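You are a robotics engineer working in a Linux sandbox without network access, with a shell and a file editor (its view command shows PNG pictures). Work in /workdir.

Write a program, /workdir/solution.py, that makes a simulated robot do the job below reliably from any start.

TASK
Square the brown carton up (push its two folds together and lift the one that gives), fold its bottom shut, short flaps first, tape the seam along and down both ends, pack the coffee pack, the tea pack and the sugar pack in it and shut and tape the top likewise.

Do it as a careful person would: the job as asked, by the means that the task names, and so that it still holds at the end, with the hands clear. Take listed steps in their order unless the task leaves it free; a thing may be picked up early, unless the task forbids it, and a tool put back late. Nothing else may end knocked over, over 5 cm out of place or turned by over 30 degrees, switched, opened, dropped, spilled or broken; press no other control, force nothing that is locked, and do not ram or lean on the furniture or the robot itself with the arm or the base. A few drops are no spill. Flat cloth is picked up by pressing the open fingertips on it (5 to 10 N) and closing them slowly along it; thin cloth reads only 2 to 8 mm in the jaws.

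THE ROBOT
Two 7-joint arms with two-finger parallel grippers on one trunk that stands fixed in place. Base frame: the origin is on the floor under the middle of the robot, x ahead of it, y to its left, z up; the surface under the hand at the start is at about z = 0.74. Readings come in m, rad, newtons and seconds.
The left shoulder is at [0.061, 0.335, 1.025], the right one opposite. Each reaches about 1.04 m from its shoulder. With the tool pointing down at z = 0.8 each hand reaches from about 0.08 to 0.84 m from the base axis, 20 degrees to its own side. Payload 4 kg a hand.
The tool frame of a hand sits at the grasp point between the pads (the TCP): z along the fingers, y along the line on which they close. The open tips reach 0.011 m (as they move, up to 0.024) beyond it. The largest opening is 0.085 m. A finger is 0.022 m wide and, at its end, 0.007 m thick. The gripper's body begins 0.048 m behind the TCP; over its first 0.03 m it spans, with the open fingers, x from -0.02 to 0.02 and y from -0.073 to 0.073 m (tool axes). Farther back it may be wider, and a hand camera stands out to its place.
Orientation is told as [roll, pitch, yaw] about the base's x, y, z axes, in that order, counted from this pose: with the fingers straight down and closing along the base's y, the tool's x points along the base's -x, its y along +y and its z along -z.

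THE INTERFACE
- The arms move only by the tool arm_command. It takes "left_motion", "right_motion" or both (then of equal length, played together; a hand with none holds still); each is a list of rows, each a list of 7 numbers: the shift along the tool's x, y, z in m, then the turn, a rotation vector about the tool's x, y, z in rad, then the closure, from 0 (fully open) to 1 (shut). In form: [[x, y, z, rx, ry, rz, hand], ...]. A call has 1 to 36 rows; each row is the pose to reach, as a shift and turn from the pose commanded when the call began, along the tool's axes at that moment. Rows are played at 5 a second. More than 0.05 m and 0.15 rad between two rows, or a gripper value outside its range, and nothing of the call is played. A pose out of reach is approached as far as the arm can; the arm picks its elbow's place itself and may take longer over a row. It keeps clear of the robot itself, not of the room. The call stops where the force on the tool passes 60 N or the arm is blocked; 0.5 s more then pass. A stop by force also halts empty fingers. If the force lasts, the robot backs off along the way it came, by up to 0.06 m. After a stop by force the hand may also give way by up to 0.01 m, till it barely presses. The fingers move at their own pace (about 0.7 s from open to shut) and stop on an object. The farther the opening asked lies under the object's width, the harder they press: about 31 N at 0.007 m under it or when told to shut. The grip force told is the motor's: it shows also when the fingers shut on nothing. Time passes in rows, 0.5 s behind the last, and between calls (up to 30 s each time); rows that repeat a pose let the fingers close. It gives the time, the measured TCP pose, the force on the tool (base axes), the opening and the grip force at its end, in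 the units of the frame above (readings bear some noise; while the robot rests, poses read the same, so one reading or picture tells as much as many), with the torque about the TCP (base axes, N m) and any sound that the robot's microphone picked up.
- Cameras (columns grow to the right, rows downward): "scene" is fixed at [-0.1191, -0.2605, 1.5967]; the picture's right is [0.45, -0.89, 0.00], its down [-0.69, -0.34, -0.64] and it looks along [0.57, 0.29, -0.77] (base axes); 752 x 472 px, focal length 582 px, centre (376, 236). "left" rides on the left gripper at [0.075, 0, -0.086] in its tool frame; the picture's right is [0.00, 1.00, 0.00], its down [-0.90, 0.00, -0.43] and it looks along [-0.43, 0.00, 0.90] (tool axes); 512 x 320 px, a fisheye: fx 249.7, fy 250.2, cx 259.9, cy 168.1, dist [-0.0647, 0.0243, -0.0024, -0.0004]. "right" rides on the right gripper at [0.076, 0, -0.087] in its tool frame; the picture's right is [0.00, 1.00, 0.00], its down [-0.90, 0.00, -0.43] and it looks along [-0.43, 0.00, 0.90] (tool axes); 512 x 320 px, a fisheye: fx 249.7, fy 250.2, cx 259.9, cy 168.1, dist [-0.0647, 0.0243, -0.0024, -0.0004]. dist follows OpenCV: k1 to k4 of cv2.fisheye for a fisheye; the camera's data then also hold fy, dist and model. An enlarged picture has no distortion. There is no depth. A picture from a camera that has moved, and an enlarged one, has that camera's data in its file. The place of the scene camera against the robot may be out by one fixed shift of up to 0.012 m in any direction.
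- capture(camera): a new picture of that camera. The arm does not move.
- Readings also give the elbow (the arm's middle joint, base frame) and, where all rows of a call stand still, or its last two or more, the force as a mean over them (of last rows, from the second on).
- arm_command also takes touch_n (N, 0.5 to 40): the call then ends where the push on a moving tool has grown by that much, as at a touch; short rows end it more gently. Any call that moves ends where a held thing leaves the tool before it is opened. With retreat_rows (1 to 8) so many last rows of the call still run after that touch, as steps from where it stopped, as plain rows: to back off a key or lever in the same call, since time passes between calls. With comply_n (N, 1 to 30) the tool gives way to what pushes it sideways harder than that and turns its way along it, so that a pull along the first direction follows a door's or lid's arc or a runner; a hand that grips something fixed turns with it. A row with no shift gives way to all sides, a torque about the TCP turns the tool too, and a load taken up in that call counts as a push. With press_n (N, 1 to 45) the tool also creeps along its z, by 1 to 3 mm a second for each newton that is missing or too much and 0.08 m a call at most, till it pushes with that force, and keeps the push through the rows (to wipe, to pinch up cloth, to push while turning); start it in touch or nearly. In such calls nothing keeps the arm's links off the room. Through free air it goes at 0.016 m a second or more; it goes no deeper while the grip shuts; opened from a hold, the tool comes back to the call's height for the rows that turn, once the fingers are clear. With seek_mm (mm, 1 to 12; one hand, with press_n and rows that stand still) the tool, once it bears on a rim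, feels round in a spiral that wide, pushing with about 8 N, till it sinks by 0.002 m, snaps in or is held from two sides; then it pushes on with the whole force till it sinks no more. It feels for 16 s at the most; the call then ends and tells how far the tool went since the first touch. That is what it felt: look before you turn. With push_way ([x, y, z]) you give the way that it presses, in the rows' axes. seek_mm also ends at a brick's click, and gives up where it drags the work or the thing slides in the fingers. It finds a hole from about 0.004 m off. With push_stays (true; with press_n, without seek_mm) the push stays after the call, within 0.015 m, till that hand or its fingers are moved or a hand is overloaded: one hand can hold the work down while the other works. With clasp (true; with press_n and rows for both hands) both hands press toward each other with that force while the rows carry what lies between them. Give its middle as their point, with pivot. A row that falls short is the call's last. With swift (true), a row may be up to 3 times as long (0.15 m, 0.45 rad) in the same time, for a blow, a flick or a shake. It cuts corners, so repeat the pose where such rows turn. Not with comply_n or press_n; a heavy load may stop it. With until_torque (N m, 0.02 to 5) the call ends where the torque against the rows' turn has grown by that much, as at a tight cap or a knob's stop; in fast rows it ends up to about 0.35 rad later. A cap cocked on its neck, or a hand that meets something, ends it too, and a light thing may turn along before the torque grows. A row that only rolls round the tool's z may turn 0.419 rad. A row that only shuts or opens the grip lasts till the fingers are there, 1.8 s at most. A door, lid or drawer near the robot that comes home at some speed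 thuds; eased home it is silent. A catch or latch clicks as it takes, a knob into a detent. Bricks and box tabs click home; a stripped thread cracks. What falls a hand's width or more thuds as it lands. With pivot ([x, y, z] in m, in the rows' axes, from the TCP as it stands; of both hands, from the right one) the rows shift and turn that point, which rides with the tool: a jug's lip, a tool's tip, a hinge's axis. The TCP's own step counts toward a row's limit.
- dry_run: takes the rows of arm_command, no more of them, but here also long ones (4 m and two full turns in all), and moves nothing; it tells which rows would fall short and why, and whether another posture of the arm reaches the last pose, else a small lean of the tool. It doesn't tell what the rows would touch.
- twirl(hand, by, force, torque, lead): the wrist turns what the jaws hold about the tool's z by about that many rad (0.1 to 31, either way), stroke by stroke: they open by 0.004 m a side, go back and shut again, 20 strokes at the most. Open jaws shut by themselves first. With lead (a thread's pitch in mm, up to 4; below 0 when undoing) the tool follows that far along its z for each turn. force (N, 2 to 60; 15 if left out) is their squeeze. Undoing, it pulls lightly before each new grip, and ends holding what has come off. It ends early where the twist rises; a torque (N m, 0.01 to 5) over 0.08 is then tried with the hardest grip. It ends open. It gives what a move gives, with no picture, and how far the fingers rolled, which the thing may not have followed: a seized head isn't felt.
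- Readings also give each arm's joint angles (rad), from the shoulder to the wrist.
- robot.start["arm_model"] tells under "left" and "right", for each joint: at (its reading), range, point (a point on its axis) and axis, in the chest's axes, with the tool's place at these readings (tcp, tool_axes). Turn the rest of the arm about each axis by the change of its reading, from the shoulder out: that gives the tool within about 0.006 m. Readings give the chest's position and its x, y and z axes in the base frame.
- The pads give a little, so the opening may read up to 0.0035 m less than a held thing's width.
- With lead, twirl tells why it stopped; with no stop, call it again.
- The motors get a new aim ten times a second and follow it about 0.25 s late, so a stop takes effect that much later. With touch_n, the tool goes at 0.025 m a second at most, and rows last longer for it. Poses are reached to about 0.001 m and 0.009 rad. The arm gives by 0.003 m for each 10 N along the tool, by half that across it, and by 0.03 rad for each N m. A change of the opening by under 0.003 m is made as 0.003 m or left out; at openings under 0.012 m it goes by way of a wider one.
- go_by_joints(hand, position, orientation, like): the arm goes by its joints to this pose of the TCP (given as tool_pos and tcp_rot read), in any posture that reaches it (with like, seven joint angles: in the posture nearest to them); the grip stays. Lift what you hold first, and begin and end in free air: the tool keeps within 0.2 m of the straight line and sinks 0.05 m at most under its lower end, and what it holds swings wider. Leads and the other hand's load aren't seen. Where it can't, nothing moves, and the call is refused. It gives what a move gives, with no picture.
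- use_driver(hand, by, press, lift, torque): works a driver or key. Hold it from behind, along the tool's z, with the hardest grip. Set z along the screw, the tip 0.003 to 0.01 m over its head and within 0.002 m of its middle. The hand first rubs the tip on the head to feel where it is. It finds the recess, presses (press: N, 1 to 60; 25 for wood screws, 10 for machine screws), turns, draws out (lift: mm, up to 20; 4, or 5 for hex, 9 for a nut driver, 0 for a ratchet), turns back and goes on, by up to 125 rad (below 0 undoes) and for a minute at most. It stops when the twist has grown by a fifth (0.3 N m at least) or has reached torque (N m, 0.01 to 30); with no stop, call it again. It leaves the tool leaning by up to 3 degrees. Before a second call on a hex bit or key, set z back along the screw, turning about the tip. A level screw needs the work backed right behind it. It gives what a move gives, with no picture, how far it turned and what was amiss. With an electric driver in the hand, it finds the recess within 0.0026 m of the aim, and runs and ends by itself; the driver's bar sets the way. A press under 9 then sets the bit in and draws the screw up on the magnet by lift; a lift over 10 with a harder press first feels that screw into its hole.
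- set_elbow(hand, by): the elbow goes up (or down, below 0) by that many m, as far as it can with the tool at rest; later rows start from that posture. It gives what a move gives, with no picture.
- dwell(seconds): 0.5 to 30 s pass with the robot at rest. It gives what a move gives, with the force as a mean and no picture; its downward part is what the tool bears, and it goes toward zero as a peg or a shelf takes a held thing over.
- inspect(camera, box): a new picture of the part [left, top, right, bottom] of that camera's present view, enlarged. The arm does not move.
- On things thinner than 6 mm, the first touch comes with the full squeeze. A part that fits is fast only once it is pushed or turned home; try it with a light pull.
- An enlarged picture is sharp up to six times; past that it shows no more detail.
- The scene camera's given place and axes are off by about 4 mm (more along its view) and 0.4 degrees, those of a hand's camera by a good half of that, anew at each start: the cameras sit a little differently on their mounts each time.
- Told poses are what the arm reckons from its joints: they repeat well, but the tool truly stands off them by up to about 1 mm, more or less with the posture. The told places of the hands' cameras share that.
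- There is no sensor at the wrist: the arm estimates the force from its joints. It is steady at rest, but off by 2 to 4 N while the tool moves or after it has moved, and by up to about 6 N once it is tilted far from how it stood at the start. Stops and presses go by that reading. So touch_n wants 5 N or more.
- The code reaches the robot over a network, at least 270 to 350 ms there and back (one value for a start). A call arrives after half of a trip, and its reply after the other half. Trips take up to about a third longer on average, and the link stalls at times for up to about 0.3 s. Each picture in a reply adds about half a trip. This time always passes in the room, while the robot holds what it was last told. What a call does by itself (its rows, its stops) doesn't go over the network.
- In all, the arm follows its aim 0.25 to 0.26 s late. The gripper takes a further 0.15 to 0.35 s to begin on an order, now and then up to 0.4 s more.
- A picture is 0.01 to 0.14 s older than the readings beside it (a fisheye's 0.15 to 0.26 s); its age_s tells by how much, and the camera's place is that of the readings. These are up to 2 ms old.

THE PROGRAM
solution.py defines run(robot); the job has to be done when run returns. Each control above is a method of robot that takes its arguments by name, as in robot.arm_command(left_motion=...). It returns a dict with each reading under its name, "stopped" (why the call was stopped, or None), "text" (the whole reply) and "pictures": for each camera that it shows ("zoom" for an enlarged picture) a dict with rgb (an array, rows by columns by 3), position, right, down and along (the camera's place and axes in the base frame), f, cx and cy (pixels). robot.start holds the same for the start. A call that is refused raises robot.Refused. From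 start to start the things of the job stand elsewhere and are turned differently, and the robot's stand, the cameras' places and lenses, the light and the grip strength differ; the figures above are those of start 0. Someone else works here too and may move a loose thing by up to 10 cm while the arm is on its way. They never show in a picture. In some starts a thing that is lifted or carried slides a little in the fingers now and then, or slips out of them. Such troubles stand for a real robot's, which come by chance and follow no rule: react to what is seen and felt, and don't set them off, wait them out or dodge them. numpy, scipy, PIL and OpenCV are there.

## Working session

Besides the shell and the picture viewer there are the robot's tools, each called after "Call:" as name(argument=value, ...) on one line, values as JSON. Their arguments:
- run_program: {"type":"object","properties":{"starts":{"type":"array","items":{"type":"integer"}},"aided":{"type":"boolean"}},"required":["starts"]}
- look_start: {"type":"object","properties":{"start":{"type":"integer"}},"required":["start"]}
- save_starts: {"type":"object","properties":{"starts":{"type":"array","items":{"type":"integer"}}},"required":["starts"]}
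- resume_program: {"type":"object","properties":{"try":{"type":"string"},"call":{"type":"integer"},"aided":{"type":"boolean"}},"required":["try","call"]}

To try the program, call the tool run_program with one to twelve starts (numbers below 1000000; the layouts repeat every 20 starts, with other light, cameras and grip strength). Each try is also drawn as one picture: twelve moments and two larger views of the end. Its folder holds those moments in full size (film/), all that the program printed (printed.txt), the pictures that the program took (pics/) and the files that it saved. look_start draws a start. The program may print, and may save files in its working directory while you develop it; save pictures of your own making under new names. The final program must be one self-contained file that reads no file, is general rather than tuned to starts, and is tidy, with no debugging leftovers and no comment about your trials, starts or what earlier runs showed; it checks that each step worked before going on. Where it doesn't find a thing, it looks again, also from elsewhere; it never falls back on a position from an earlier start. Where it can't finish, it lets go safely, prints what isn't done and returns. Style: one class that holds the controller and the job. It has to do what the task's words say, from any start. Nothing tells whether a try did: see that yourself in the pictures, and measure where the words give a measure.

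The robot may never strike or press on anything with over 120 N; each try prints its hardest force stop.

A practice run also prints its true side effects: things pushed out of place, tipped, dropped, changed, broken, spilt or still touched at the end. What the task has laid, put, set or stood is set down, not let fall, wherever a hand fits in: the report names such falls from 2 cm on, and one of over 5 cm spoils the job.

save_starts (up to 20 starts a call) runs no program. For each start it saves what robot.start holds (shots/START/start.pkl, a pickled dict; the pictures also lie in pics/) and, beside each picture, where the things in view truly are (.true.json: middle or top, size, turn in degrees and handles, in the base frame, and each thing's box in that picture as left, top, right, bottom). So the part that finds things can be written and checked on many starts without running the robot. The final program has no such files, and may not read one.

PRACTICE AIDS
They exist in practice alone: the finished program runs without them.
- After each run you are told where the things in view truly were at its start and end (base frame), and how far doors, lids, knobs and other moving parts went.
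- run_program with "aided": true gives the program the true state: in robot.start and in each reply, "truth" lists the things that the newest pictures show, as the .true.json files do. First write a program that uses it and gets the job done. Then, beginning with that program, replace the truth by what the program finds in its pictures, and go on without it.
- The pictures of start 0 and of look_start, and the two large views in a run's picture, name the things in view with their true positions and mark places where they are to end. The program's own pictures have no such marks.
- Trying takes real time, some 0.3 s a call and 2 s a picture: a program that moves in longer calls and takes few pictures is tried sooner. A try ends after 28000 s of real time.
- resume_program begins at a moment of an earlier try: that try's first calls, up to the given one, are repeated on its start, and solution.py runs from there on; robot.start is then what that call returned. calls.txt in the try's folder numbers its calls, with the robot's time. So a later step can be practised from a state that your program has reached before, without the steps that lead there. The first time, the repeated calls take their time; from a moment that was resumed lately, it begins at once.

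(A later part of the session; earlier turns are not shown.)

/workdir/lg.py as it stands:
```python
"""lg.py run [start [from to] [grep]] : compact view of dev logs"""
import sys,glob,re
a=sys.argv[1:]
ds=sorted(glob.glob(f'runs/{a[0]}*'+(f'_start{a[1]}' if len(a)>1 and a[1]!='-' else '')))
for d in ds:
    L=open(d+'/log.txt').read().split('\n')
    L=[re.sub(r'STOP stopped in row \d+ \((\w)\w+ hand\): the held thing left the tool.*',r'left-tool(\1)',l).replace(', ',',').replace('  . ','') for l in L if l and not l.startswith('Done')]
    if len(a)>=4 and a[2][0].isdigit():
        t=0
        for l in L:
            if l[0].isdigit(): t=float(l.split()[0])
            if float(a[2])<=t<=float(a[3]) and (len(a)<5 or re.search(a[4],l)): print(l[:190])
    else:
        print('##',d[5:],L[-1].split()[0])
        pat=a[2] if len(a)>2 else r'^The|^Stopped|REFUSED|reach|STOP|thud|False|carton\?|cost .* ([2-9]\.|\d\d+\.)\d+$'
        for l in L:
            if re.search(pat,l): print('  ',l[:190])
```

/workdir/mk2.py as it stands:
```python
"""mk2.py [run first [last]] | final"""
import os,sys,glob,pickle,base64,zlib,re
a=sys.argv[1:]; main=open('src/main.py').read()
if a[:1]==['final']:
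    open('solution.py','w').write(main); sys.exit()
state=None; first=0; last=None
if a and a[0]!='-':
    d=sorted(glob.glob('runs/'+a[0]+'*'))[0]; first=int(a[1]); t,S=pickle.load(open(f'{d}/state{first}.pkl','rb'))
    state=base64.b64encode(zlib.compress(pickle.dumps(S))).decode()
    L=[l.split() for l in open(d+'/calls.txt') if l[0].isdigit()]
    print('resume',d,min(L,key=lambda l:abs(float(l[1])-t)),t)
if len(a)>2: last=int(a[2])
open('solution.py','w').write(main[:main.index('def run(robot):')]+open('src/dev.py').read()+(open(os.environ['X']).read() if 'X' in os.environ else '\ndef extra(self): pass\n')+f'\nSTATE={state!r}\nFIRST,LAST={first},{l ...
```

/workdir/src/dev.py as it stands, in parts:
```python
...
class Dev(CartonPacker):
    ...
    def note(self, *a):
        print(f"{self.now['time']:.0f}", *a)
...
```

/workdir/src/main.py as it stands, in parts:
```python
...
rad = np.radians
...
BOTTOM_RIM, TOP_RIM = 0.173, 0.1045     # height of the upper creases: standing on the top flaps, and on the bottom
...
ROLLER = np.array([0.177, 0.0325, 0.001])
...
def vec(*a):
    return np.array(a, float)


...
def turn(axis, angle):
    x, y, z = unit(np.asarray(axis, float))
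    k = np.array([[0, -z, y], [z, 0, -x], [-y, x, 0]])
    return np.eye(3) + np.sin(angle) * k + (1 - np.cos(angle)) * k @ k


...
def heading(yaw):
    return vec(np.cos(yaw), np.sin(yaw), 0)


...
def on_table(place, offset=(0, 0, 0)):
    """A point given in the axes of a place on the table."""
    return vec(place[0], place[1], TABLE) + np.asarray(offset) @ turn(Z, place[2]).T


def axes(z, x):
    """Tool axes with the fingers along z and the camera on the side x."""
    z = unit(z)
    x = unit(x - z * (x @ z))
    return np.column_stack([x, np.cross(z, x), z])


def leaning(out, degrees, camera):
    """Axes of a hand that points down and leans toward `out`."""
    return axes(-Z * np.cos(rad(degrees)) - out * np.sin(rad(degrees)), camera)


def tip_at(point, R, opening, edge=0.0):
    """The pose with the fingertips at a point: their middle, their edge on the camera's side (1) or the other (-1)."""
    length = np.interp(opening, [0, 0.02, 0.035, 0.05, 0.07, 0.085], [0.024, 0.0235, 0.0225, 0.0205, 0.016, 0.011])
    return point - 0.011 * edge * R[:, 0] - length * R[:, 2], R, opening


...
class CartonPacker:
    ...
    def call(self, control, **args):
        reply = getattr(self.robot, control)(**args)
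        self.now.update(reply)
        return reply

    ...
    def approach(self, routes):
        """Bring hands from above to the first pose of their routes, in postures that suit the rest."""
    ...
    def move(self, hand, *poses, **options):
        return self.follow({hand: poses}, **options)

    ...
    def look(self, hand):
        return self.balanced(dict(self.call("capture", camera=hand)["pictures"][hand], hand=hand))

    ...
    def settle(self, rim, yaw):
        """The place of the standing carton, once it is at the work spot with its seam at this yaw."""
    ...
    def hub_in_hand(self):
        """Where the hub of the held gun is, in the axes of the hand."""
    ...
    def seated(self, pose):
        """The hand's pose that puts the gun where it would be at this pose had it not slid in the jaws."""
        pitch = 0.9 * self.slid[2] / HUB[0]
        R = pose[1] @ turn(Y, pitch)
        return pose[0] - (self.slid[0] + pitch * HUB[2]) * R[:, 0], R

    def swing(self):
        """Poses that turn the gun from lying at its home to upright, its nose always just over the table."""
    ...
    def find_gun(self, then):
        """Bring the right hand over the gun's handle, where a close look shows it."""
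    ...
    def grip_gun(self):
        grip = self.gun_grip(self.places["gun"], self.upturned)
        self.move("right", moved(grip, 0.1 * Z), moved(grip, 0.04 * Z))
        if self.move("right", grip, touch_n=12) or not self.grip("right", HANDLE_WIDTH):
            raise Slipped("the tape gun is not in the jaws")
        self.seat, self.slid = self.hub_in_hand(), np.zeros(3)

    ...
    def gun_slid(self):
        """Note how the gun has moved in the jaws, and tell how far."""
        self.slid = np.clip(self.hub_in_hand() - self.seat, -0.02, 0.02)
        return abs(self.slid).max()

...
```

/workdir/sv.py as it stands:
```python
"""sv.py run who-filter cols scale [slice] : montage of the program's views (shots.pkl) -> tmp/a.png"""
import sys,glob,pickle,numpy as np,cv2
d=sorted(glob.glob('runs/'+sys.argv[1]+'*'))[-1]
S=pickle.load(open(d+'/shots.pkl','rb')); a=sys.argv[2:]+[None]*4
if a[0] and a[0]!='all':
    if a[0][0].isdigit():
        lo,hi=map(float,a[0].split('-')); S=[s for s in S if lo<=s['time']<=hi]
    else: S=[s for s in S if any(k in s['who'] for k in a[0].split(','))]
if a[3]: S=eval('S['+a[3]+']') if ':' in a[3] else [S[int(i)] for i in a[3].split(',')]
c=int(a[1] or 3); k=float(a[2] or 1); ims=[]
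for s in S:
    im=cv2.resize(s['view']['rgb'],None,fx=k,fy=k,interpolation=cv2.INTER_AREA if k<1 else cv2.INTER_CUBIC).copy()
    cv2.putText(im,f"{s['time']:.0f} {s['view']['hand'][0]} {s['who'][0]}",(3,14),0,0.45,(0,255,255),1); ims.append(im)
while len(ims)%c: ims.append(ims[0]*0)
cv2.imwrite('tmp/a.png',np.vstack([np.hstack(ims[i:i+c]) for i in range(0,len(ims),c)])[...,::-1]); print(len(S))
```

```bash
cd /workdir && python3 lg.py 047 113 440 1300 'tape |hub|taped|roll_to|find gun' | cut -c1-150 | head -75
```

```text
459 find gun True [0.533,-0.422,0.336] [1.0,0.21] err [3.1,3.2] 0.3
468 tape l[0.3952,-0.0827,0.9345] F[1.4,-1.2,11.1] w0.0623
474 hub [ 70.4 -27.9 -24.6] T [-0.13  0.37  0.21] grip 19.8
482 tape r[0.4503,-0.3054,0.9499] F[-0.4,-3.2,-4.6] w0.022
482 hub [ 70.8 -27.5 -22.8] T [ 0.44 -0.13 -0.1 ] grip 19.6
487 tape r[0.6147,-0.0796,1.028] F[-1.7,-1.0,-4.3] w0.022
487 hub [ 71.3 -27.7 -22.9] T [ 0.66 -0.26  0.04] grip 19.2
490 tape r[0.5895,-0.0811,1.0489] F[1.1,-1.3,-4.9] w0.0228
495 tape r[0.5768,-0.0805,1.1028] F[-2.6,-1.7,-4.6] w0.022
499 roll_to r[0.5148,-0.08,1.0992] F[-1.0,-1.8,3.4] w0.022 ! heard: rip,rip,rip
502 tape l[0.3944,0.1377,1.054] F[0.5,-2.4,-0.5] w0.0597
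508 roll_to r[0.396,-0.0812,1.099] F[-0.2,-0.9,4.6] w0.022 ! heard: rip,rip,rip,rip
510 tape r[0.41,-0.0828,1.1774] F[-1.3,-1.8,-5.8] w0.022 ! heard: snap
513 tape r[0.4495,-0.3066,0.9471] F[-0.7,-0.6,-3.2] w0.022
520 tape r[0.4725,-0.4781,0.7732] F[-1.7,-0.9,-2.3] w0.022
520 hub [ 71.2 -28.5 -22.8] T [-0.15  0.45  0.24] grip 19.9
526 find gun True [0.533,-0.428,0.315] [1.0,0.24] err [1.9,3.2] 0.1
602 taped True {'left': False,'right': False}
673 find gun True [0.534,-0.428,0.318] [1.0,0.26] err [2.4,3.4] 0.2
682 tape l[0.3933,-0.0793,0.9349] F[-0.3,-0.8,8.4] w0.0616
687 hub [ 70.2 -28.7 -23.6] T [-0.42  0.12  0.14] grip 20.2
695 tape r[0.4499,-0.3044,0.9497] F[-1.3,-2.0,-4.5] w0.022
695 hub [ 70.4 -27.8 -23.4] T [ 0.66 -0.17 -0.15] grip 19.8
700 tape r[0.6127,-0.0781,1.028] F[-1.3,-1.4,-5.6] w0.022
700 hub [ 70.4 -27.6 -22.8] T [ 0.57 -0.32 -0.12] grip 19.8
703 tape r[0.5876,-0.0798,1.048] F[2.1,-1.0,-5.4] w0.0228 ! heard: rip
708 tape r[0.5747,-0.0784,1.1019] F[-2.5,-1.7,-3.5] w0.022
712 roll_to r[0.5137,-0.0784,1.0996] F[0.8,-2.4,4.3] w0.022 ! heard: snap,rip,rip,rip
714 tape l[0.3933,0.1419,1.054] F[0.6,-1.6,-0.5] w0.0604
720 roll_to r[0.3954,-0.0796,1.0988] F[-1.7,-1.1,3.6] w0.022 ! heard: rip,rip,rip,rip
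722 tape r[0.4074,-0.0801,1.1777] F[-1.7,-1.6,-4.4] w0.022 ! heard: snap
725 tape r[0.4504,-0.3057,0.9475] F[-1.0,-2.4,-1.5] w0.022
732 tape r[0.4745,-0.4766,0.7737] F[-0.1,0.0,-1.4] w0.022
732 hub [ 71.2 -28.5 -22.4] T [-0.22  0.15  0.25] grip 20.1
738 find gun True [0.536,-0.426,0.325] [1.0,0.24] err [3.3,2.1] -0.4
764 find gun True [0.536,-0.426,0.323] [1.0,0.21] err [3.5,2.1] -0.5
773 tape l[0.3934,-0.08,0.9347] F[-0.9,-1.3,10.1] w0.0616
779 hub [ 70.3 -28.2 -24.1] T [-0.17  0.46  0.23] grip 19.6
786 tape r[0.4506,-0.3055,0.95] F[-1.6,-2.3,-4.8] w0.022
786 hub [ 71.  -27.9 -22.6] T [ 0.64 -0.29 -0.06] grip 19.8
792 tape r[0.6135,-0.0774,1.0279] F[-0.6,-1.1,-4.8] w0.022
792 hub [ 70.5 -27.5 -22.5] T [ 0.5  -0.24  0.12] grip 20.2
795 tape r[0.5879,-0.0782,1.0479] F[2.5,-2.0,-4.8] w0.0228 ! heard: rip
800 tape r[0.5752,-0.0782,1.1015] F[-0.1,-1.1,-4.2] w0.022
804 roll_to r[0.5132,-0.0782,1.0988] F[-1.1,-0.9,3.9] w0.022 ! heard: snap,rip,rip,rip
807 tape l[0.3935,0.1397,1.054] F[0.5,-1.6,-0.7] w0.0604
813 roll_to r[0.396,-0.0803,1.0989] F[0.0,-1.1,4.0] w0.022 ! heard: rip,rip,rip,rip
815 tape r[0.4076,-0.0803,1.177] F[-0.5,-0.8,-5.4] w0.022 ! heard: snap
818 tape r[0.4498,-0.3062,0.9478] F[-0.6,-0.9,-3.3] w0.022
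825 tape r[0.4738,-0.478,0.7744] F[-1.9,1.3,-3.0] w0.022
825 hub [ 71.5 -28.7 -21.7] T [-0.4   0.32  0.01] grip 19.8
831 find gun True [0.535,-0.428,0.317] [1.0,0.26] err [3.4,1.4] -0.8
859 find gun True [0.535,-0.427,0.322] [1.0,0.24] err [3.7,2.0] -0.5
867 tape l[0.3937,-0.0797,0.9347] F[0.4,-0.3,9.6] w0.0616
873 hub [ 70.3 -28.3 -24.2] T [-0.18  0.25  0.1 ] grip 19.5
880 tape r[0.4501,-0.3048,0.9498] F[-1.6,-2.0,-5.1] w0.022
880 hub [ 70.6 -27.6 -23.4] T [ 0.62 -0.25 -0.08] grip 19.8
886 tape r[0.6132,-0.0775,1.0278] F[-2.3,-2.1,-4.9] w0.022
886 hub [ 70.6 -27.8 -22.8] T [ 0.76 -0.34  0.02] grip 19.5
889 tape r[0.5875,-0.0787,1.0482] F[2.4,-1.4,-5.5] w0.0228 ! heard: rip
894 tape r[0.5753,-0.0784,1.1018] F[-2.5,-0.5,-4.3] w0.022
898 roll_to r[0.5134,-0.0781,1.099] F[-0.6,-1.9,3.1] w0.022 ! heard: snap,rip,rip,rip
900 tape l[0.3928,0.1407,1.0541] F[0.2,-2.1,0.7] w0.0612
906 roll_to r[0.3962,-0.0797,1.0989] F[-1.1,-1.8,4.9] w0.022 ! heard: rip,rip,rip,rip
908 tape r[0.4071,-0.0806,1.1772] F[-0.6,-0.4,-5.2] w0.022 ! heard: snap
911 tape r[0.4483,-0.3062,0.9473] F[-1.8,-0.5,-3.9] w0.022
918 tape r[0.4717,-0.4783,0.7742] F[-0.5,-1.7,-1.3] w0.022
918 hub [ 71.2 -28.4 -22.1] T [-0.12  0.31  0.19] grip 20.0
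924 find gun True [0.532,-0.427,0.321] [1.0,0.26] err [1.8,4.1] 0.4
950 find gun True [0.533,-0.428,0.321] [1.0,0.24] err [2.4,3.5] 0.4
959 tape l[0.3935,-0.0802,0.9347] F[-0.5,-0.3,9.8] w0.0612
965 hub [ 70.3 -27.6 -24.1] T [-0.13  0.1   0.22] grip 19.6
973 tape r[0.45,-0.3047,0.9505] F[-1.5,-1.1,-4.0] w0.022
973 hub [ 70.9 -27.1 -23.1] T [ 0.65 -0.08 -0.01] grip 19.7
978 tape r[0.6129,-0.0772,1.0276] F[-2.3,-2.5,-5.5] w0.022
```

```bash
cd /workdir && python3 lg.py 047 113 2720 3300 'tape |hub|taped|roll_to|find gun|grip_gun|The|lay' | cut -c1-150 | head -50; python3 lg.py 047 113 0 3300 'w0.022[3-9]|w0.02[3-9]' | cut -c1-120
```

```text
2724 taped True {'left': True,'right': False}
2795 find gun True [0.536,-0.427,0.321] [1.0,0.27] err [3.9,2.3] -0.6
2804 tape l[0.3945,-0.0781,0.8664] F[1.6,0.3,11.2] w0.0612
2805 grip_gun r[0.4783,-0.4742,0.8141] F[-2.4,2.1,10.0] w0.0517
2807 grip_gun r[0.4783,-0.4753,0.8135] F[-2.6,-0.7,6.1] w0.0517 ! touch
The hands look for the tape gun,because the tape gun is not in the jaws.
2833 find gun True [0.532,-0.435,0.308] [0.18,0.85] err [0.2,-5.8] -1.3
2844 find gun True [0.536,-0.427,0.322] [1.0,0.2] err [3.3,2.4] -0.5
2869 find gun True [0.536,-0.427,0.32] [1.0,0.22] err [3.5,2.2] -0.7
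2877 tape l[0.3947,-0.0788,0.8659] F[0.9,0.0,9.5] w0.0612
2879 grip_gun r[0.4778,-0.4735,0.8134] F[-3.5,2.3,10.2] w0.0521
2882 grip_gun r[0.4776,-0.4742,0.7695] F[-0.3,1.4,1.2] w0.0505
2883 hub [ 71.2 -28.  -24.3] T [-0.41  0.06  0.2 ] grip 20.0
2891 tape r[0.4501,-0.3051,0.9497] F[-0.2,-1.2,-4.6] w0.022
2891 hub [ 71.7 -27.9 -24.1] T [ 0.59 -0.05 -0.25] grip 19.7
2895 tape r[0.6139,-0.0836,0.9596] F[-2.0,-1.0,-4.5] w0.022
2895 hub [ 71.7 -28.3 -23.2] T [ 0.8  -0.13 -0.13] grip 19.8
2899 tape r[0.5889,-0.0834,0.9801] F[0.4,-0.9,-5.4] w0.0224 ! heard: rip
2903 tape r[0.5761,-0.0829,1.0335] F[-1.9,-0.5,-3.4] w0.022
2907 roll_to r[0.5143,-0.0815,1.0313] F[-1.6,-0.8,4.0] w0.022 ! heard: snap,rip,rip,rip
2910 tape l[0.3937,0.1422,0.9859] F[1.9,-2.2,1.1] w0.06
2916 roll_to r[0.3965,-0.0785,1.0311] F[-0.5,-0.5,2.8] w0.022 ! heard: rip,rip,rip,rip
2918 tape r[0.408,-0.0791,1.1083] F[-2.9,-1.4,-5.1] w0.022 ! heard: snap
2922 tape r[0.4499,-0.3051,0.9493] F[-2.2,-1.5,-3.7] w0.022
2929 tape r[0.4734,-0.4772,0.7764] F[-0.3,1.4,-4.4] w0.022
2929 hub [ 71.7 -28.2 -22.4] T [-0.48 -0.06  0.24] grip 19.8
2931 lay_gun_down r[0.4743,-0.4776,0.7705] F[-1.3,0.0,-0.3] w0.022 ! touch
2935 lay_gun_down r[0.4748,-0.4741,0.9395] F[-1.5,1.5,0.4] w0.0498
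2935 find gun True [0.536,-0.426,0.322] [1.0,0.27] err [1.7,4.0] 0.5
2962 find gun True [0.536,-0.427,0.321] [1.0,0.24] err [1.9,3.8] 0.4
2970 tape l[0.3945,-0.0788,0.866] F[1.8,0.1,11.4] w0.0612
2972 grip_gun r[0.4784,-0.4733,0.8101] F[-0.8,1.1,2.0] w0.0505
2975 grip_gun r[0.4787,-0.474,0.7702] F[-1.1,0.6,-0.7] w0.0505
2977 hub [ 70.4 -27.9 -24.3] T [-0.28  0.16  0.18] grip 19.7
2985 tape r[0.4506,-0.3054,0.9501] F[-0.1,-3.0,-3.5] w0.022
2985 hub [ 71.1 -27.5 -22.6] T [ 0.6  -0.15 -0.14] grip 19.6
2989 tape r[0.6144,-0.0824,0.9603] F[-2.7,-1.1,-4.9] w0.022
2989 hub [ 70.9 -27.7 -22.9] T [ 0.97 -0.17 -0.1 ] grip 20.4
2993 tape r[0.5889,-0.0836,0.9801] F[1.2,-0.8,-6.3] w0.0228 ! heard: rip
2998 tape r[0.5769,-0.0824,1.0336] F[-0.8,-0.6,-3.8] w0.022
3002 roll_to r[0.5142,-0.0813,1.0302] F[-0.4,-0.4,3.4] w0.022 ! heard: snap,rip,rip,rip
3003 tape l[0.3936,-0.0312,0.9142] F[0.2,-2.8,1.3] w0.06 ! left-tool(l)
3005 tape l[0.3935,0.1424,0.9856] F[1.9,-2.0,-1.6] w0.06
3011 roll_to r[0.3973,-0.0792,1.0297] F[0.5,-1.6,3.6] w0.022 ! heard: rip,rip,rip,rip
3013 tape r[0.4088,-0.0799,1.1083] F[-2.4,-0.4,-4.1] w0.022 ! heard: snap
3016 tape r[0.4497,-0.3057,0.9471] F[-1.2,-0.9,-3.2] w0.022
3023 tape r[0.4733,-0.4773,0.7743] F[-0.4,2.1,-2.5] w0.022
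3023 hub [ 71.  -28.4 -22.5] T [-0.44  0.22  0.22] grip 19.8
3025 lay_gun_down r[0.474,-0.4781,0.7707] F[-2.7,1.2,0.0] w0.022 ! touch
3029 lay_gun_down r[0.4717,-0.4746,0.94] F[-1.6,-0.4,-0.3] w0.0498
490 tape r[0.5895,-0.0811,1.0489] F[1.1,-1.3,-4.9] w0.0228
703 tape r[0.5876,-0.0798,1.048] F[2.1,-1.0,-5.4] w0.0228 ! heard: rip
795 tape r[0.5879,-0.0782,1.0479] F[2.5,-2.0,-4.8] w0.0228 ! heard: rip
889 tape r[0.5875,-0.0787,1.0482] F[2.4,-1.4,-5.5] w0.0228 ! heard: rip
982 tape r[0.5878,-0.0779,1.0478] F[0.9,-2.0,-5.2] w0.0228 ! heard: rip
1073 tape r[0.5875,-0.079,1.0476] F[2.3,-3.5,-3.5] w0.0228 ! heard: rip
1168 tape r[0.5879,-0.0794,1.0483] F[1.2,-2.4,-5.3] w0.0228 ! heard: rip
1381 tape r[0.5878,-0.0779,1.0483] F[1.7,-1.1,-5.7] w0.0228 ! heard: rip
1473 tape r[0.5874,-0.0774,1.0478] F[1.9,0.3,-4.8] w0.0228 ! heard: rip
1965 tape r[0.5889,-0.0848,0.9797] F[1.0,-2.1,-4.2] w0.0224
2179 tape r[0.5885,-0.0836,0.981] F[1.2,-0.9,-5.0] w0.0228 ! heard: rip
2271 tape r[0.588,-0.0829,0.9794] F[2.6,-2.7,-4.5] w0.0228 ! heard: rip
2486 tape r[0.5882,-0.0831,0.9797] F[2.1,-0.3,-4.9] w0.0228
2899 tape r[0.5889,-0.0834,0.9801] F[0.4,-0.9,-5.4] w0.0224 ! heard: rip
2993 tape r[0.5889,-0.0836,0.9801] F[1.2,-0.8,-6.3] w0.0228 ! heard: rip
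3158 tape r[0.5889,-0.0835,0.9795] F[1.7,-1.2,-4.2] w0.0228 ! heard: rip
```

```bash
cd /workdir && python3 sv.py 047_start113 2700-3300 4 0.7
```

```text
46
```

View /workdir/tmp/a.png

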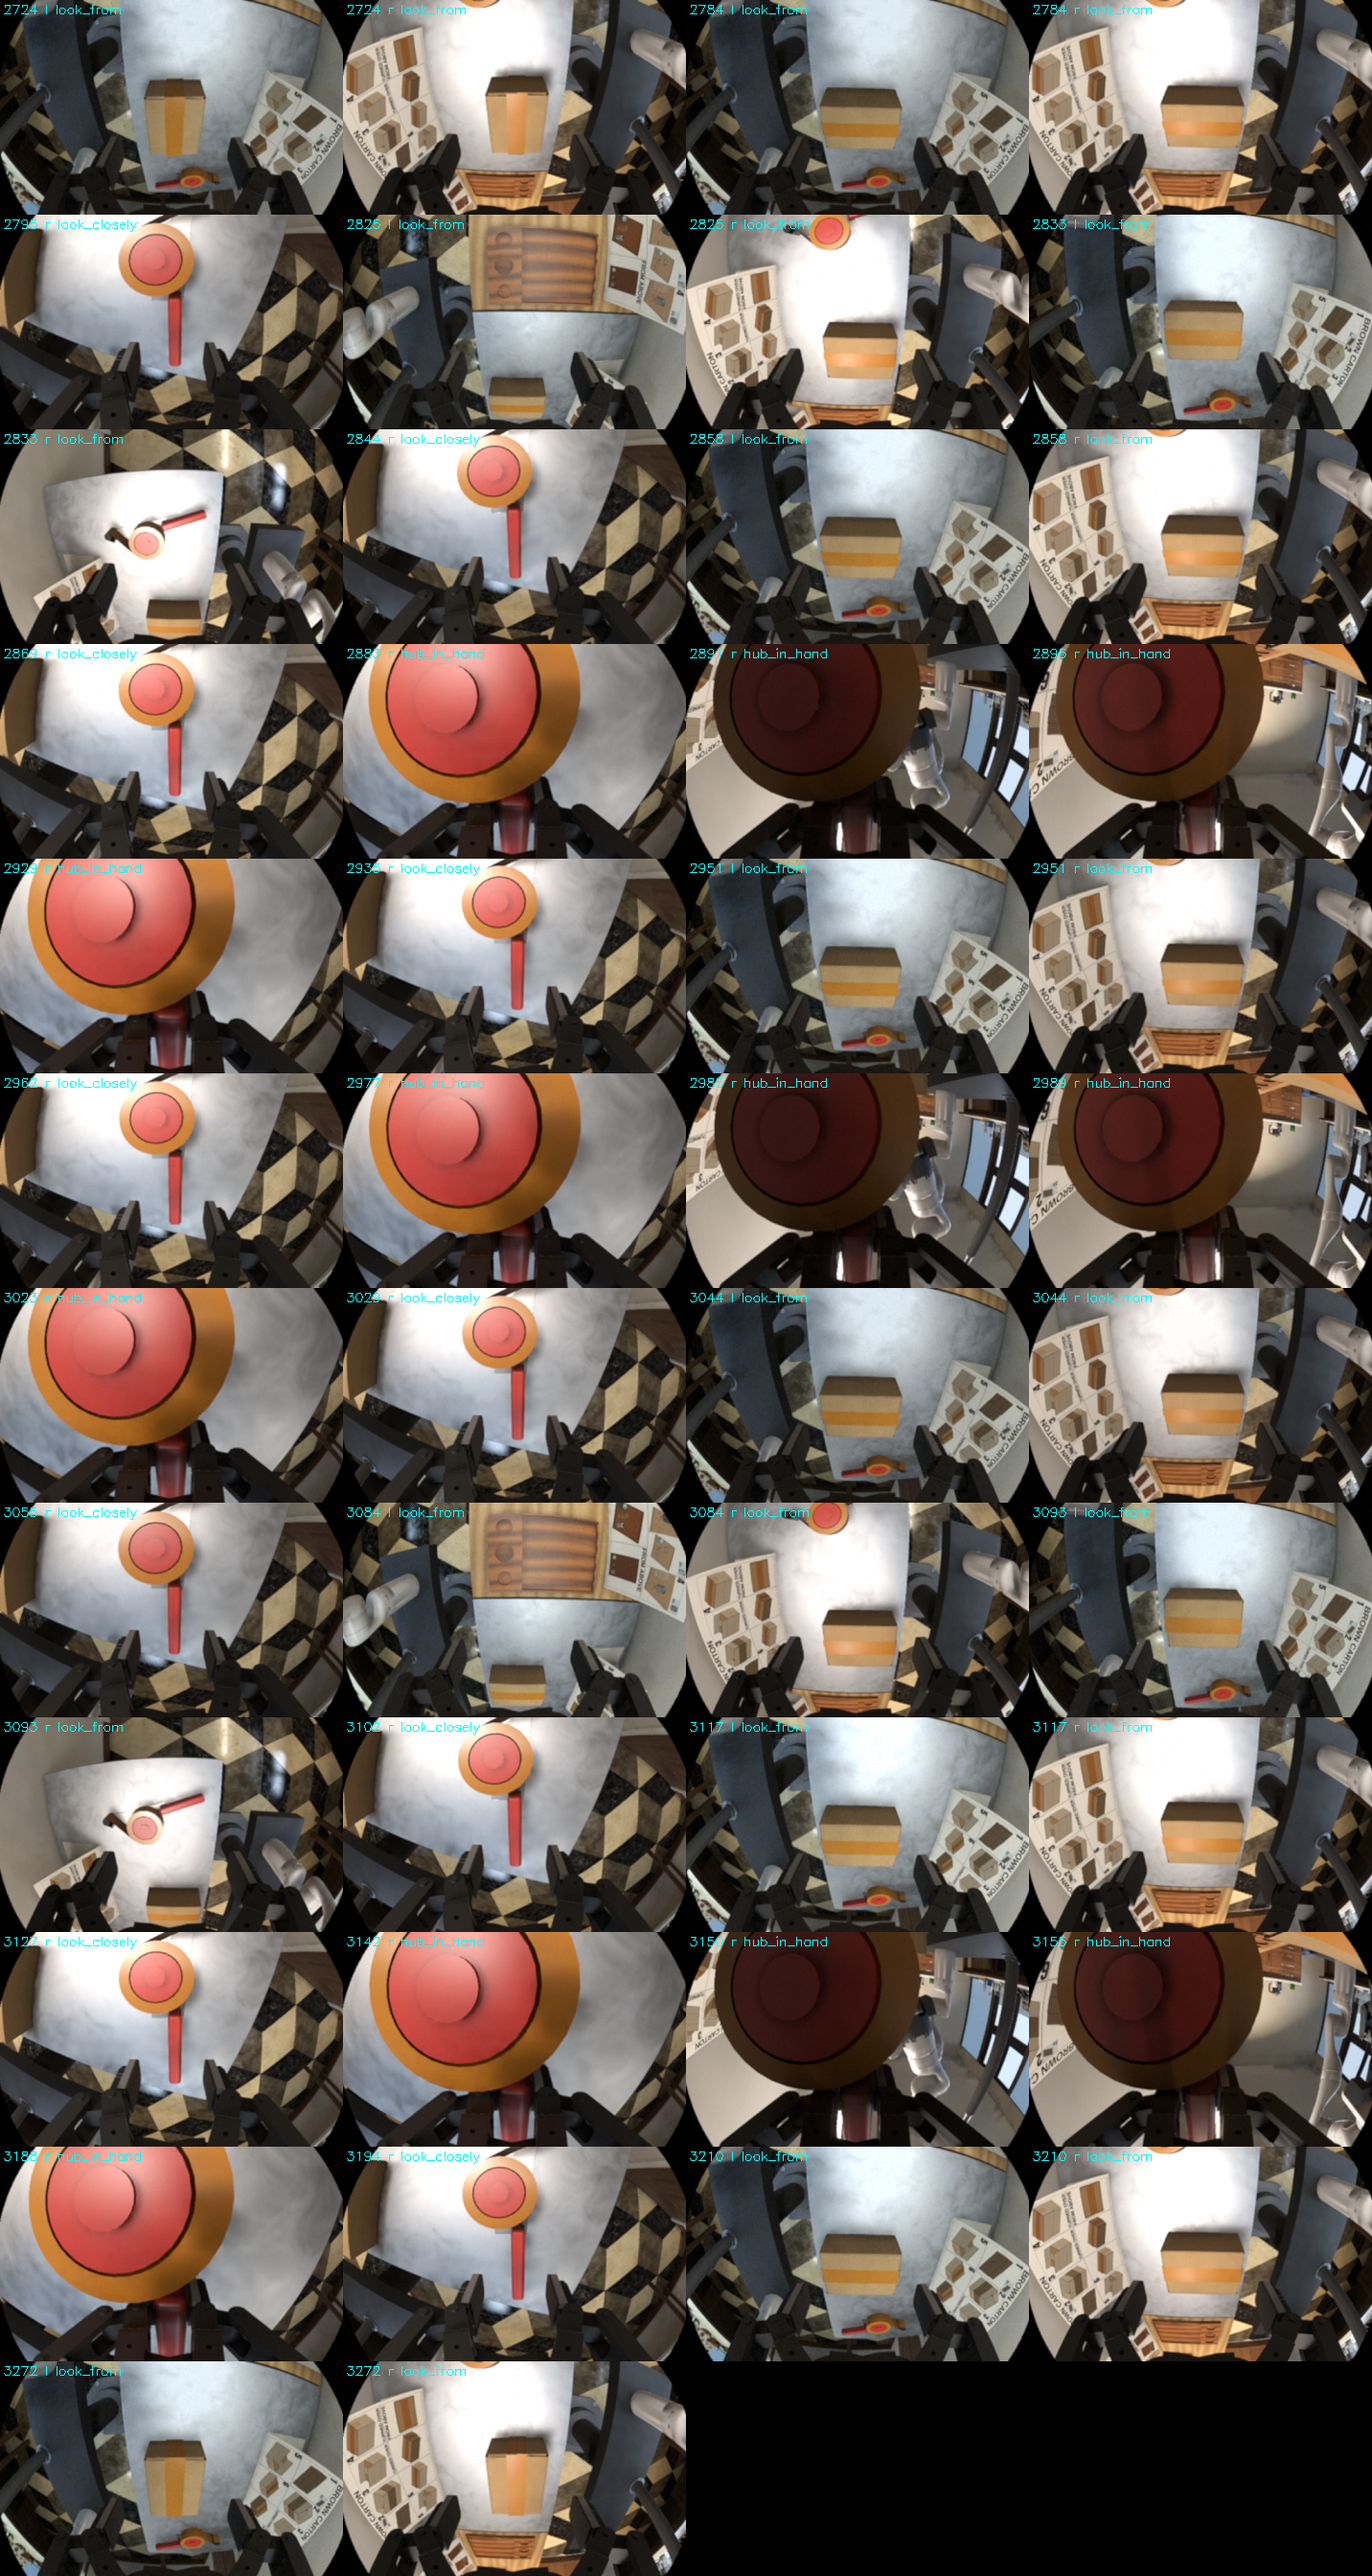

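```bash
cd /workdir && cat > tmp/s1.py <<'EOF'
import glob,re,numpy as np
for d in sorted(glob.glob('runs/04[67]_start*')):
    L=open(d+'/log.txt').read()
    E=[]
    for m in re.finditer(r'find gun True \[(.*?)\] \[1.0.*?err \[(.*?)\]',L):
        p=eval(m.group(1)); e=eval(m.group(2)); c,s=np.cos(p[2]),np.sin(p[2]); E.append((c*e[0]+s*e[1],-s*e[0]+c*e[1]))
    g=[float(x) for x in re.findall(r'grip (\d+\.\d)',L)]
    ls=L.split('\n'); W=[]
    for i,l in enumerate(ls):
        if 'roll_to' in l and 'roll_to' not in ' '.join(ls[i-4:i]):
            W.append(f"{ls[i-2].count('rip')}{ls[i-1].count('rip')}{'S' if 'snap' in l+ls[i-1] else ''}/{ls[i-2].split(' w')[1][3:6]}")
    print(d[5:],np.median(E,0).round(1),np.median(g),' '.join(W[:10]))
EOF
python3 tmp/s1.py; python3 sv.py 047_start113 2795-2796 1 2.5
```

```text
046_start100 [-2.9  0.1] 39.8 12/218 12/229 21/218 21/218
046_start101 [ 3.8 -0.9] 30.85 11/22  11/22  22/229 31/229
046_start104 [0.2 0.3] 38.9 12/22  12/22  22/227 22/227
046_start106 [-2.1 -0.7] 20.9 12/226 13/233
046_start107 [ 1.6 -1.8] 38.849999999999994 12/223 11/223 22/223 22/223
046_start108 [-0.5  0.5] 36.849999999999994 12/224 12/224 22/224 22/228
046_start109 nan 20.8 13/232 12/232 22/232 22/232
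046_start118 [ 2.  -0.2] 35.8 12/224 12/224
047_start106 [-2.1 -1.8] 20.6 13/229 13/229
047_start110 nan 39.9 12/226 12/226 22/226 22/226
047_start112 [3.1 1.7] 41.9 13/22 
047_start113 [3.8 1.5] 19.8 00/228 10S/228 10S/228 10S/228 10S/228 10S/228 11/228 10S/228 10/228 00/224
047_start114 [ 1.1 -1.1] 30.0 12/228 12/228
047_start116 nan 22.8 12/227 12/227 21/227 12S/227 23/227
047_start117 nan 23.9 13/227 00/22 13/227 21/227 21/227
047_start118 [1.9 1. ] 35.7 12/221 12/221 21/221 22/221
1
numpy/_core/fromnumeric.py:3860: RuntimeWarning: Mean of empty slice.
  return _methods._mean(a, axis=axis, dtype=dtype,
numpy/_core/_methods.py:144: RuntimeWarning: invalid value encountered in scalar divide
  ret = ret.dtype.type(ret / rcount)
```

```bash
cd /workdir && cat > tmp/x_wall.py <<'EOF'

def extra(self):
    rim = BOTTOM_RIM
    def hold(up):
        return tip_at(on_table(place, vec(-0.06, 0, rim + up)), leaning(-X, 25, X), 0.06, -1)
    def gun(x, up, y=0.0, lean=0):
        R = turn(Z, place[2]) @ turn(Y, rad(lean)) @ axes(Y, -Z)
        return self.seated((on_table(place, vec(x, y, rim + up)) - R @ ROLLER, R))
    place, swing, self.slid = self.settle(rim, 0), self.swing(), np.zeros(3)
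    low = 0.035 - rim
    self.find_gun([*swing, gun(0.13, low), gun(-0.09, 0.01)])
    self.approach({"left": [hold(0.1), hold(0)]})
    self.move("left", hold(0.06), hold(-0.0055), speed=0.05)
    self.places["gun"] = self.places["gun"] - 0.002 * heading(self.places["gun"][2])
    self.grip_gun()
    self.move("right", *swing, speed=0.12, spin=0.5)
    self.gun_slid()
    self.move("right", gun(0.13, low, -0.13), gun(0.13, low), speed=0.12)
    for x, lean in ((0.103, 0), (0.099, 0), (0.095, 0), (0.089, 0), (0.103, -6), (0.099, -6), (0.103, -12), (0.107, -12), (0.103, 0)):
        self.note("variant", x, lean)
        self.move("right", gun(0.13, -0.082, 0, lean), speed=0.12)
        self.call("dwell", seconds=0.5)
        self.move("right", gun(0.119, -0.082, 0, lean), gun(x, -0.072, 0, lean), gun(x, -0.062, 0, lean), speed=0.02)
        self.call("dwell", seconds=0.5)
        self.move("right", gun(x, -0.015, 0, lean), speed=0.02)
        self.call("dwell", seconds=0.5)
        self.hub_in_hand()
        self.move("right", gun(0.13, -0.015, 0, lean), gun(0.14, 0.09, 0, 0), speed=0.1)
    self.look("right")
EOF
X=tmp/x_wall.py python3 mk2.py 047_start113 4 4
```

```text
resume runs/047_start113 ['153', '440.7', 's', 'arm_command'] 440.7
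```

Call:
resume_program(try="047_start113", call=153, aided=true)

```text
start 113: the program ran to its end; ended at 645 s after 95 calls; force stops 0; side effects: none; picture: runs/048_start113/film.png
truly, at the start (base frame, m): brown carton middle [0.538, -0.103, 0.742], turned -110.0 degrees; coffee pack middle [0.442, 0.057, 0.76], turned -172.0 degrees; brown carton inside top [0.496, -0.088, 0.813], turned -110.0 degrees; tea pack middle [0.487, 0.193, 0.759], turned 65.0 degrees; sugar pack middle [0.678, 0.146, 0.756], turned -170.0 degrees; brown carton back wall middle [0.49, -0.235, 0.751], turned to 178.0 degrees (shut 90.0, open 0.0); brown carton back bottom flap middle [0.409, -0.205, 0.751], turned to 0.0 degrees (shut 90.0, open 0.0); brown carton back top flap middle [0.571, -0.264, 0.751], turned to 0.0 degrees (shut 90.0, open 0.0); red tape gun middle [0.498, -0.446, 0.769], turned 19.0 degrees; brown carton left bottom flap middle [0.471, -0.047, 0.748], turned to 0.0 degrees (shut 90.0, open 0.0); brown carton left wall middle [0.548, -0.075, 0.748], turned to 2.0 degrees (shut 90.0, open 0.0); brown carton front bottom flap middle [0.457, -0.074, 0.742], turned to 0.0 degrees (shut 90.0, open 0.0); brown carton front top flap middle [0.619, -0.133, 0.742], turned to 0.0 degrees (shut 90.0, open 0.0); brown carton left top flap middle [0.626, -0.103, 0.748], turned to 0.0 degrees (shut 90.0, open 0.0); serving board middle [0.53, 0.415, 0.748], turned -90.0 degrees; carton leaflet middle [0.819, -0.144, 0.873], turned -92.0 degrees
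truly, at the end (base frame, m): brown carton middle [0.407, -0.15, 0.861], turned -5.0 degrees; coffee pack middle [0.394, 0.136, 0.76], turned -180.0 degrees; brown carton inside top [0.413, -0.078, 0.906], turned -5.0 degrees; tea pack middle [0.487, 0.193, 0.759], turned 65.0 degrees; sugar pack middle [0.675, 0.146, 0.756], turned -171.0 degrees; brown carton front bottom flap middle [0.409, -0.122, 0.934], turned to 51.5 degrees (shut 90.0, open 0.0); brown carton back bottom flap middle [0.422, -0.035, 0.934], turned to 53.2 degrees (shut 90.0, open 0.0); brown carton left bottom flap middle [0.35, -0.074, 0.909], turned to 88.6 degrees (shut 90.0, open 0.0); brown carton right bottom flap middle [0.482, -0.082, 0.909], turned to 89.0 degrees (shut 90.0, open 0.0); brown carton right wall middle [0.517, -0.086, 0.861], turned to 87.5 degrees (shut 90.0, open 0.0); brown carton left wall middle [0.314, -0.07, 0.861], turned to 87.5 degrees (shut 90.0, open 0.0); brown carton back wall middle [0.424, -0.007, 0.861], turned to 92.5 degrees (shut 90.0, open 0.0); brown carton right top flap middle [0.516, -0.086, 0.779], turned to 1.5 degrees (shut 90.0, open 0.0); brown carton left top flap middle [0.314, -0.07, 0.779], turned to 0.0 degrees (shut 90.0, open 0.0); brown carton front top flap middle [0.407, -0.149, 0.775], turned to 0.9 degrees (shut 90.0, open 0.0); brown carton back top flap middle [0.424, -0.007, 0.775], turned to 0.1 degrees (shut 90.0, open 0.0)
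truly, parts that move: brown carton back wall turns from 90 (shut) to 0 (open) degrees: 178 at the start, 45 to 178 on the way, 92.5 at the end; brown carton back bottom flap turns from 90 (shut) to 0 (open) degrees: 0 at the start, 0 to 90.3 on the way, 53.2 at the end; brown carton back top flap turns from 90 (shut) to 0 (open) degrees: 0 at the start, -0.1 to 0.4 on the way, 0.1 at the end; brown carton left bottom flap turns from 90 (shut) to 0 (open) degrees: 0 at the start, 0 to 148.3 on the way, 88.6 at the end; brown carton left wall turns from 90 (shut) to 0 (open) degrees: 2 at the start, 2 to 135 on the way, 87.5 at the end; brown carton front bottom flap turns from 90 (shut) to 0 (open) degrees: 0 at the start, 0 to 90.3 on the way, 51.5 at the end; brown carton front top flap turns from 90 (shut) to 0 (open) degrees: 0 at the start, 0 to 1.1 on the way, 0.9 at the end; brown carton left top flap turns from 90 (shut) to 0 (open) degrees: 0 at the start, 0 to 0 on the way, 0 at the end
all done
```

```bash
cd /workdir && python3 lg.py 048 113 470 700 'variant|extra|hub' | grep -v "r\[0.62\|r\[0.61[3-9]" | cut -c1-130
```

```text
474 hub [ 70.2 -27.7 -25.5] T [-0.16  0.28  0.2 ] grip 19.8
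482 extra r[0.4503,-0.3051,0.9503] F[-0.1,-3.3,-4.0] w0.022
482 hub [ 71.6 -27.7 -22.9] T [ 0.44 -0.17 -0.07] grip 19.9
486 variant 0.103 0
492 extra r[0.5889,-0.0815,1.0288] F[0.8,-2.8,-5.6] w0.0228
493 extra l[0.3947,-0.0824,0.9345] F[-0.2,-1.1,10.0] w0.0619 r[0.5889,-0.0814,1.029] F[0.9,-2.9,-5.8] w0.0228
496 extra r[0.5891,-0.0815,1.0753] F[1.5,-1.8,-4.7] w0.0228
498 extra l[0.3946,-0.0825,0.9344] F[-0.3,-1.4,9.9] w0.0619 r[0.5891,-0.0815,1.0754] F[1.5,-1.8,-4.6] w0.0228
498 hub [ 70.1 -30.  -22.9] T [ 0.75 -0.25 -0.54] grip 20.1
500 variant 0.099 0
508 extra r[0.585,-0.0818,1.0289] F[3.3,-1.0,-4.5] w0.0232
509 extra l[0.3945,-0.0826,0.9344] F[-0.4,-1.4,9.7] w0.0619 r[0.585,-0.0818,1.0289] F[3.4,-1.1,-4.5] w0.0232
512 extra r[0.5851,-0.0811,1.0762] F[2.6,-0.3,-4.1] w0.0232 ! heard: rip
514 extra l[0.3943,-0.0827,0.9346] F[-0.8,-1.4,9.9] w0.0619 r[0.5851,-0.0811,1.0762] F[2.7,-0.1,-4.0] w0.0232
514 hub [ 70.8 -30.6 -22. ] T [ 0.78 -0.08 -0.72] grip 19.6
517 variant 0.095 0
524 extra r[0.5815,-0.0822,1.0286] F[3.7,-1.9,-5.3] w0.0236
525 extra l[0.3944,-0.0827,0.9345] F[-0.6,-1.5,9.9] w0.0619 r[0.5815,-0.0822,1.0286] F[3.5,-2.2,-5.3] w0.0236
528 extra r[0.5813,-0.0815,1.0756] F[2.9,-1.6,-6.5] w0.0236 ! heard: rip,rip
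530 extra l[0.3942,-0.0827,0.9346] F[-1.0,-1.4,10.0] w0.0623 r[0.5813,-0.0815,1.0758] F[2.8,-1.6,-6.4] w0.0236
530 hub [ 71.6 -31.7 -20.7] T [ 0.77 -0.3  -0.66] grip 20.1
533 variant 0.089 0
540 extra r[0.5758,-0.0817,1.0286] F[2.2,-2.2,-4.1] w0.0243
542 extra l[0.3943,-0.0827,0.9345] F[-0.9,-1.8,9.6] w0.0619 r[0.5758,-0.0817,1.0286] F[2.4,-2.0,-3.6] w0.0243
545 extra r[0.5752,-0.0821,1.0759] F[2.3,-2.0,-5.4] w0.0243 ! heard: rip
546 extra l[0.394,-0.0827,0.9345] F[-1.3,-1.8,9.7] w0.0623 r[0.5752,-0.0821,1.0759] F[2.6,-1.8,-5.3] w0.0243
546 hub [ 73.4 -34.5 -19.1] T [ 0.87 -0.32 -0.81] grip 19.6
549 variant 0.103 -6
552 extra r[0.5952,-0.0809,1.0104] F[-1.2,-1.6,-4.9] w0.022
553 extra l[0.3942,-0.0827,0.9346] F[-1.0,-1.6,9.2] w0.0619 r[0.5959,-0.0806,1.0106] F[-1.4,-1.6,-4.6] w0.022
556 extra r[0.5701,-0.0819,1.0311] F[3.2,-1.5,-3.5] w0.0224
558 extra l[0.3942,-0.0827,0.9345] F[-1.3,-1.7,9.3] w0.0623 r[0.5702,-0.0819,1.0311] F[3.1,-1.3,-3.6] w0.0224
561 extra r[0.5702,-0.0821,1.0784] F[3.2,-1.0,-4.3] w0.0224 ! heard: rip
562 extra l[0.3941,-0.0827,0.9345] F[-1.3,-1.8,9.3] w0.0623 r[0.5702,-0.082,1.0784] F[3.0,-0.9,-3.9] w0.0224
562 hub [ 77.4 -29.1 -17.7] T [ 0.64 -0.09 -0.66] grip 19.6
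565 variant 0.099 -6
568 extra r[0.595,-0.0803,1.0111] F[-2.1,-0.9,-4.8] w0.022
569 extra l[0.3942,-0.0827,0.9345] F[-1.1,-1.7,9.1] w0.0619 r[0.595,-0.0803,1.0112] F[-1.8,-1.1,-5.4] w0.022
572 extra r[0.5667,-0.0822,1.0312] F[2.7,-2.6,-5.1] w0.0228
574 extra l[0.3941,-0.0827,0.9345] F[-1.4,-1.7,9.3] w0.0623 r[0.5667,-0.0819,1.0312] F[2.4,-2.4,-5.0] w0.0228
577 extra r[0.5662,-0.0821,1.0783] F[2.8,-1.9,-4.3] w0.0228 ! heard: rip
578 extra l[0.3941,-0.0827,0.9345] F[-1.4,-1.6,9.3] w0.0623 r[0.5661,-0.0813,1.0783] F[2.6,-1.7,-4.3] w0.0228
578 hub [ 77.1 -30.7 -17.2] T [ 0.76 -0.02 -0.53] grip 19.6
581 variant 0.103 -12
584 extra r[0.5761,-0.0812,1.0112] F[-2.0,-1.4,-4.4] w0.022
585 extra l[0.3941,-0.0827,0.9345] F[-1.3,-1.8,9.2] w0.0619 r[0.5761,-0.081,1.0105] F[-1.2,-1.1,-4.7] w0.022
588 extra r[0.5529,-0.0822,1.0308] F[4.9,-2.9,-4.9] w0.0224
589 extra l[0.3926,-0.083,0.9345] F[-2.8,-0.2,9.1] w0.0627 r[0.5528,-0.0821,1.031] F[4.9,-2.4,-4.8] w0.0224
593 extra r[0.5513,-0.082,1.0783] F[3.2,-1.8,-4.9] w0.0224 ! heard: rip
594 extra l[0.3939,-0.083,0.9345] F[-1.3,-1.1,8.8] w0.0623 r[0.5513,-0.082,1.0784] F[3.4,-1.9,-4.7] w0.0224
594 hub [ 79.7 -28.8 -16.6] T [ 0.71 -0.02 -0.66] grip 19.6
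597 variant 0.107 -12
599 extra r[0.5765,-0.081,1.0106] F[-1.1,-3.6,-4.9] w0.022
601 extra l[0.3939,-0.083,0.9345] F[-1.1,-1.1,8.7] w0.0623 r[0.5765,-0.0809,1.0111] F[-0.8,-3.3,-4.7] w0.022
604 extra r[0.5555,-0.0817,1.0304] F[1.9,-2.9,-5.8] w0.022
605 extra l[0.3937,-0.083,0.9345] F[-1.4,-1.1,8.8] w0.0623 r[0.5554,-0.0817,1.0304] F[1.8,-2.7,-5.7] w0.022
608 extra r[0.5551,-0.0809,1.078] F[-0.3,-2.2,-5.1] w0.022
609 extra l[0.3939,-0.083,0.9345] F[-1.0,-1.0,8.9] w0.0623 r[0.5551,-0.0809,1.078] F[0.1,-2.3,-4.9] w0.022
609 hub [ 79.6 -27.3 -15.8] T [ 0.88  0.07 -0.48] grip 19.9
612 variant 0.103 0
619 extra r[0.5891,-0.0809,1.029] F[3.8,-2.1,-4.4] w0.0224
621 extra l[0.3939,-0.083,0.9345] F[-1.0,-1.1,9.0] w0.0623 r[0.589,-0.0809,1.029] F[3.4,-1.9,-4.3] w0.0224
624 extra r[0.5888,-0.0813,1.0755] F[1.3,-1.2,-5.5] w0.0224 ! heard: rip
625 extra l[0.3939,-0.083,0.9345] F[-1.0,-1.0,9.1] w0.0623 r[0.5888,-0.0814,1.0755] F[1.4,-1.1,-5.2] w0.0224
625 hub [ 80.  -29.6 -15.8] T [ 0.96 -0.27 -0.63] grip 20.2
```

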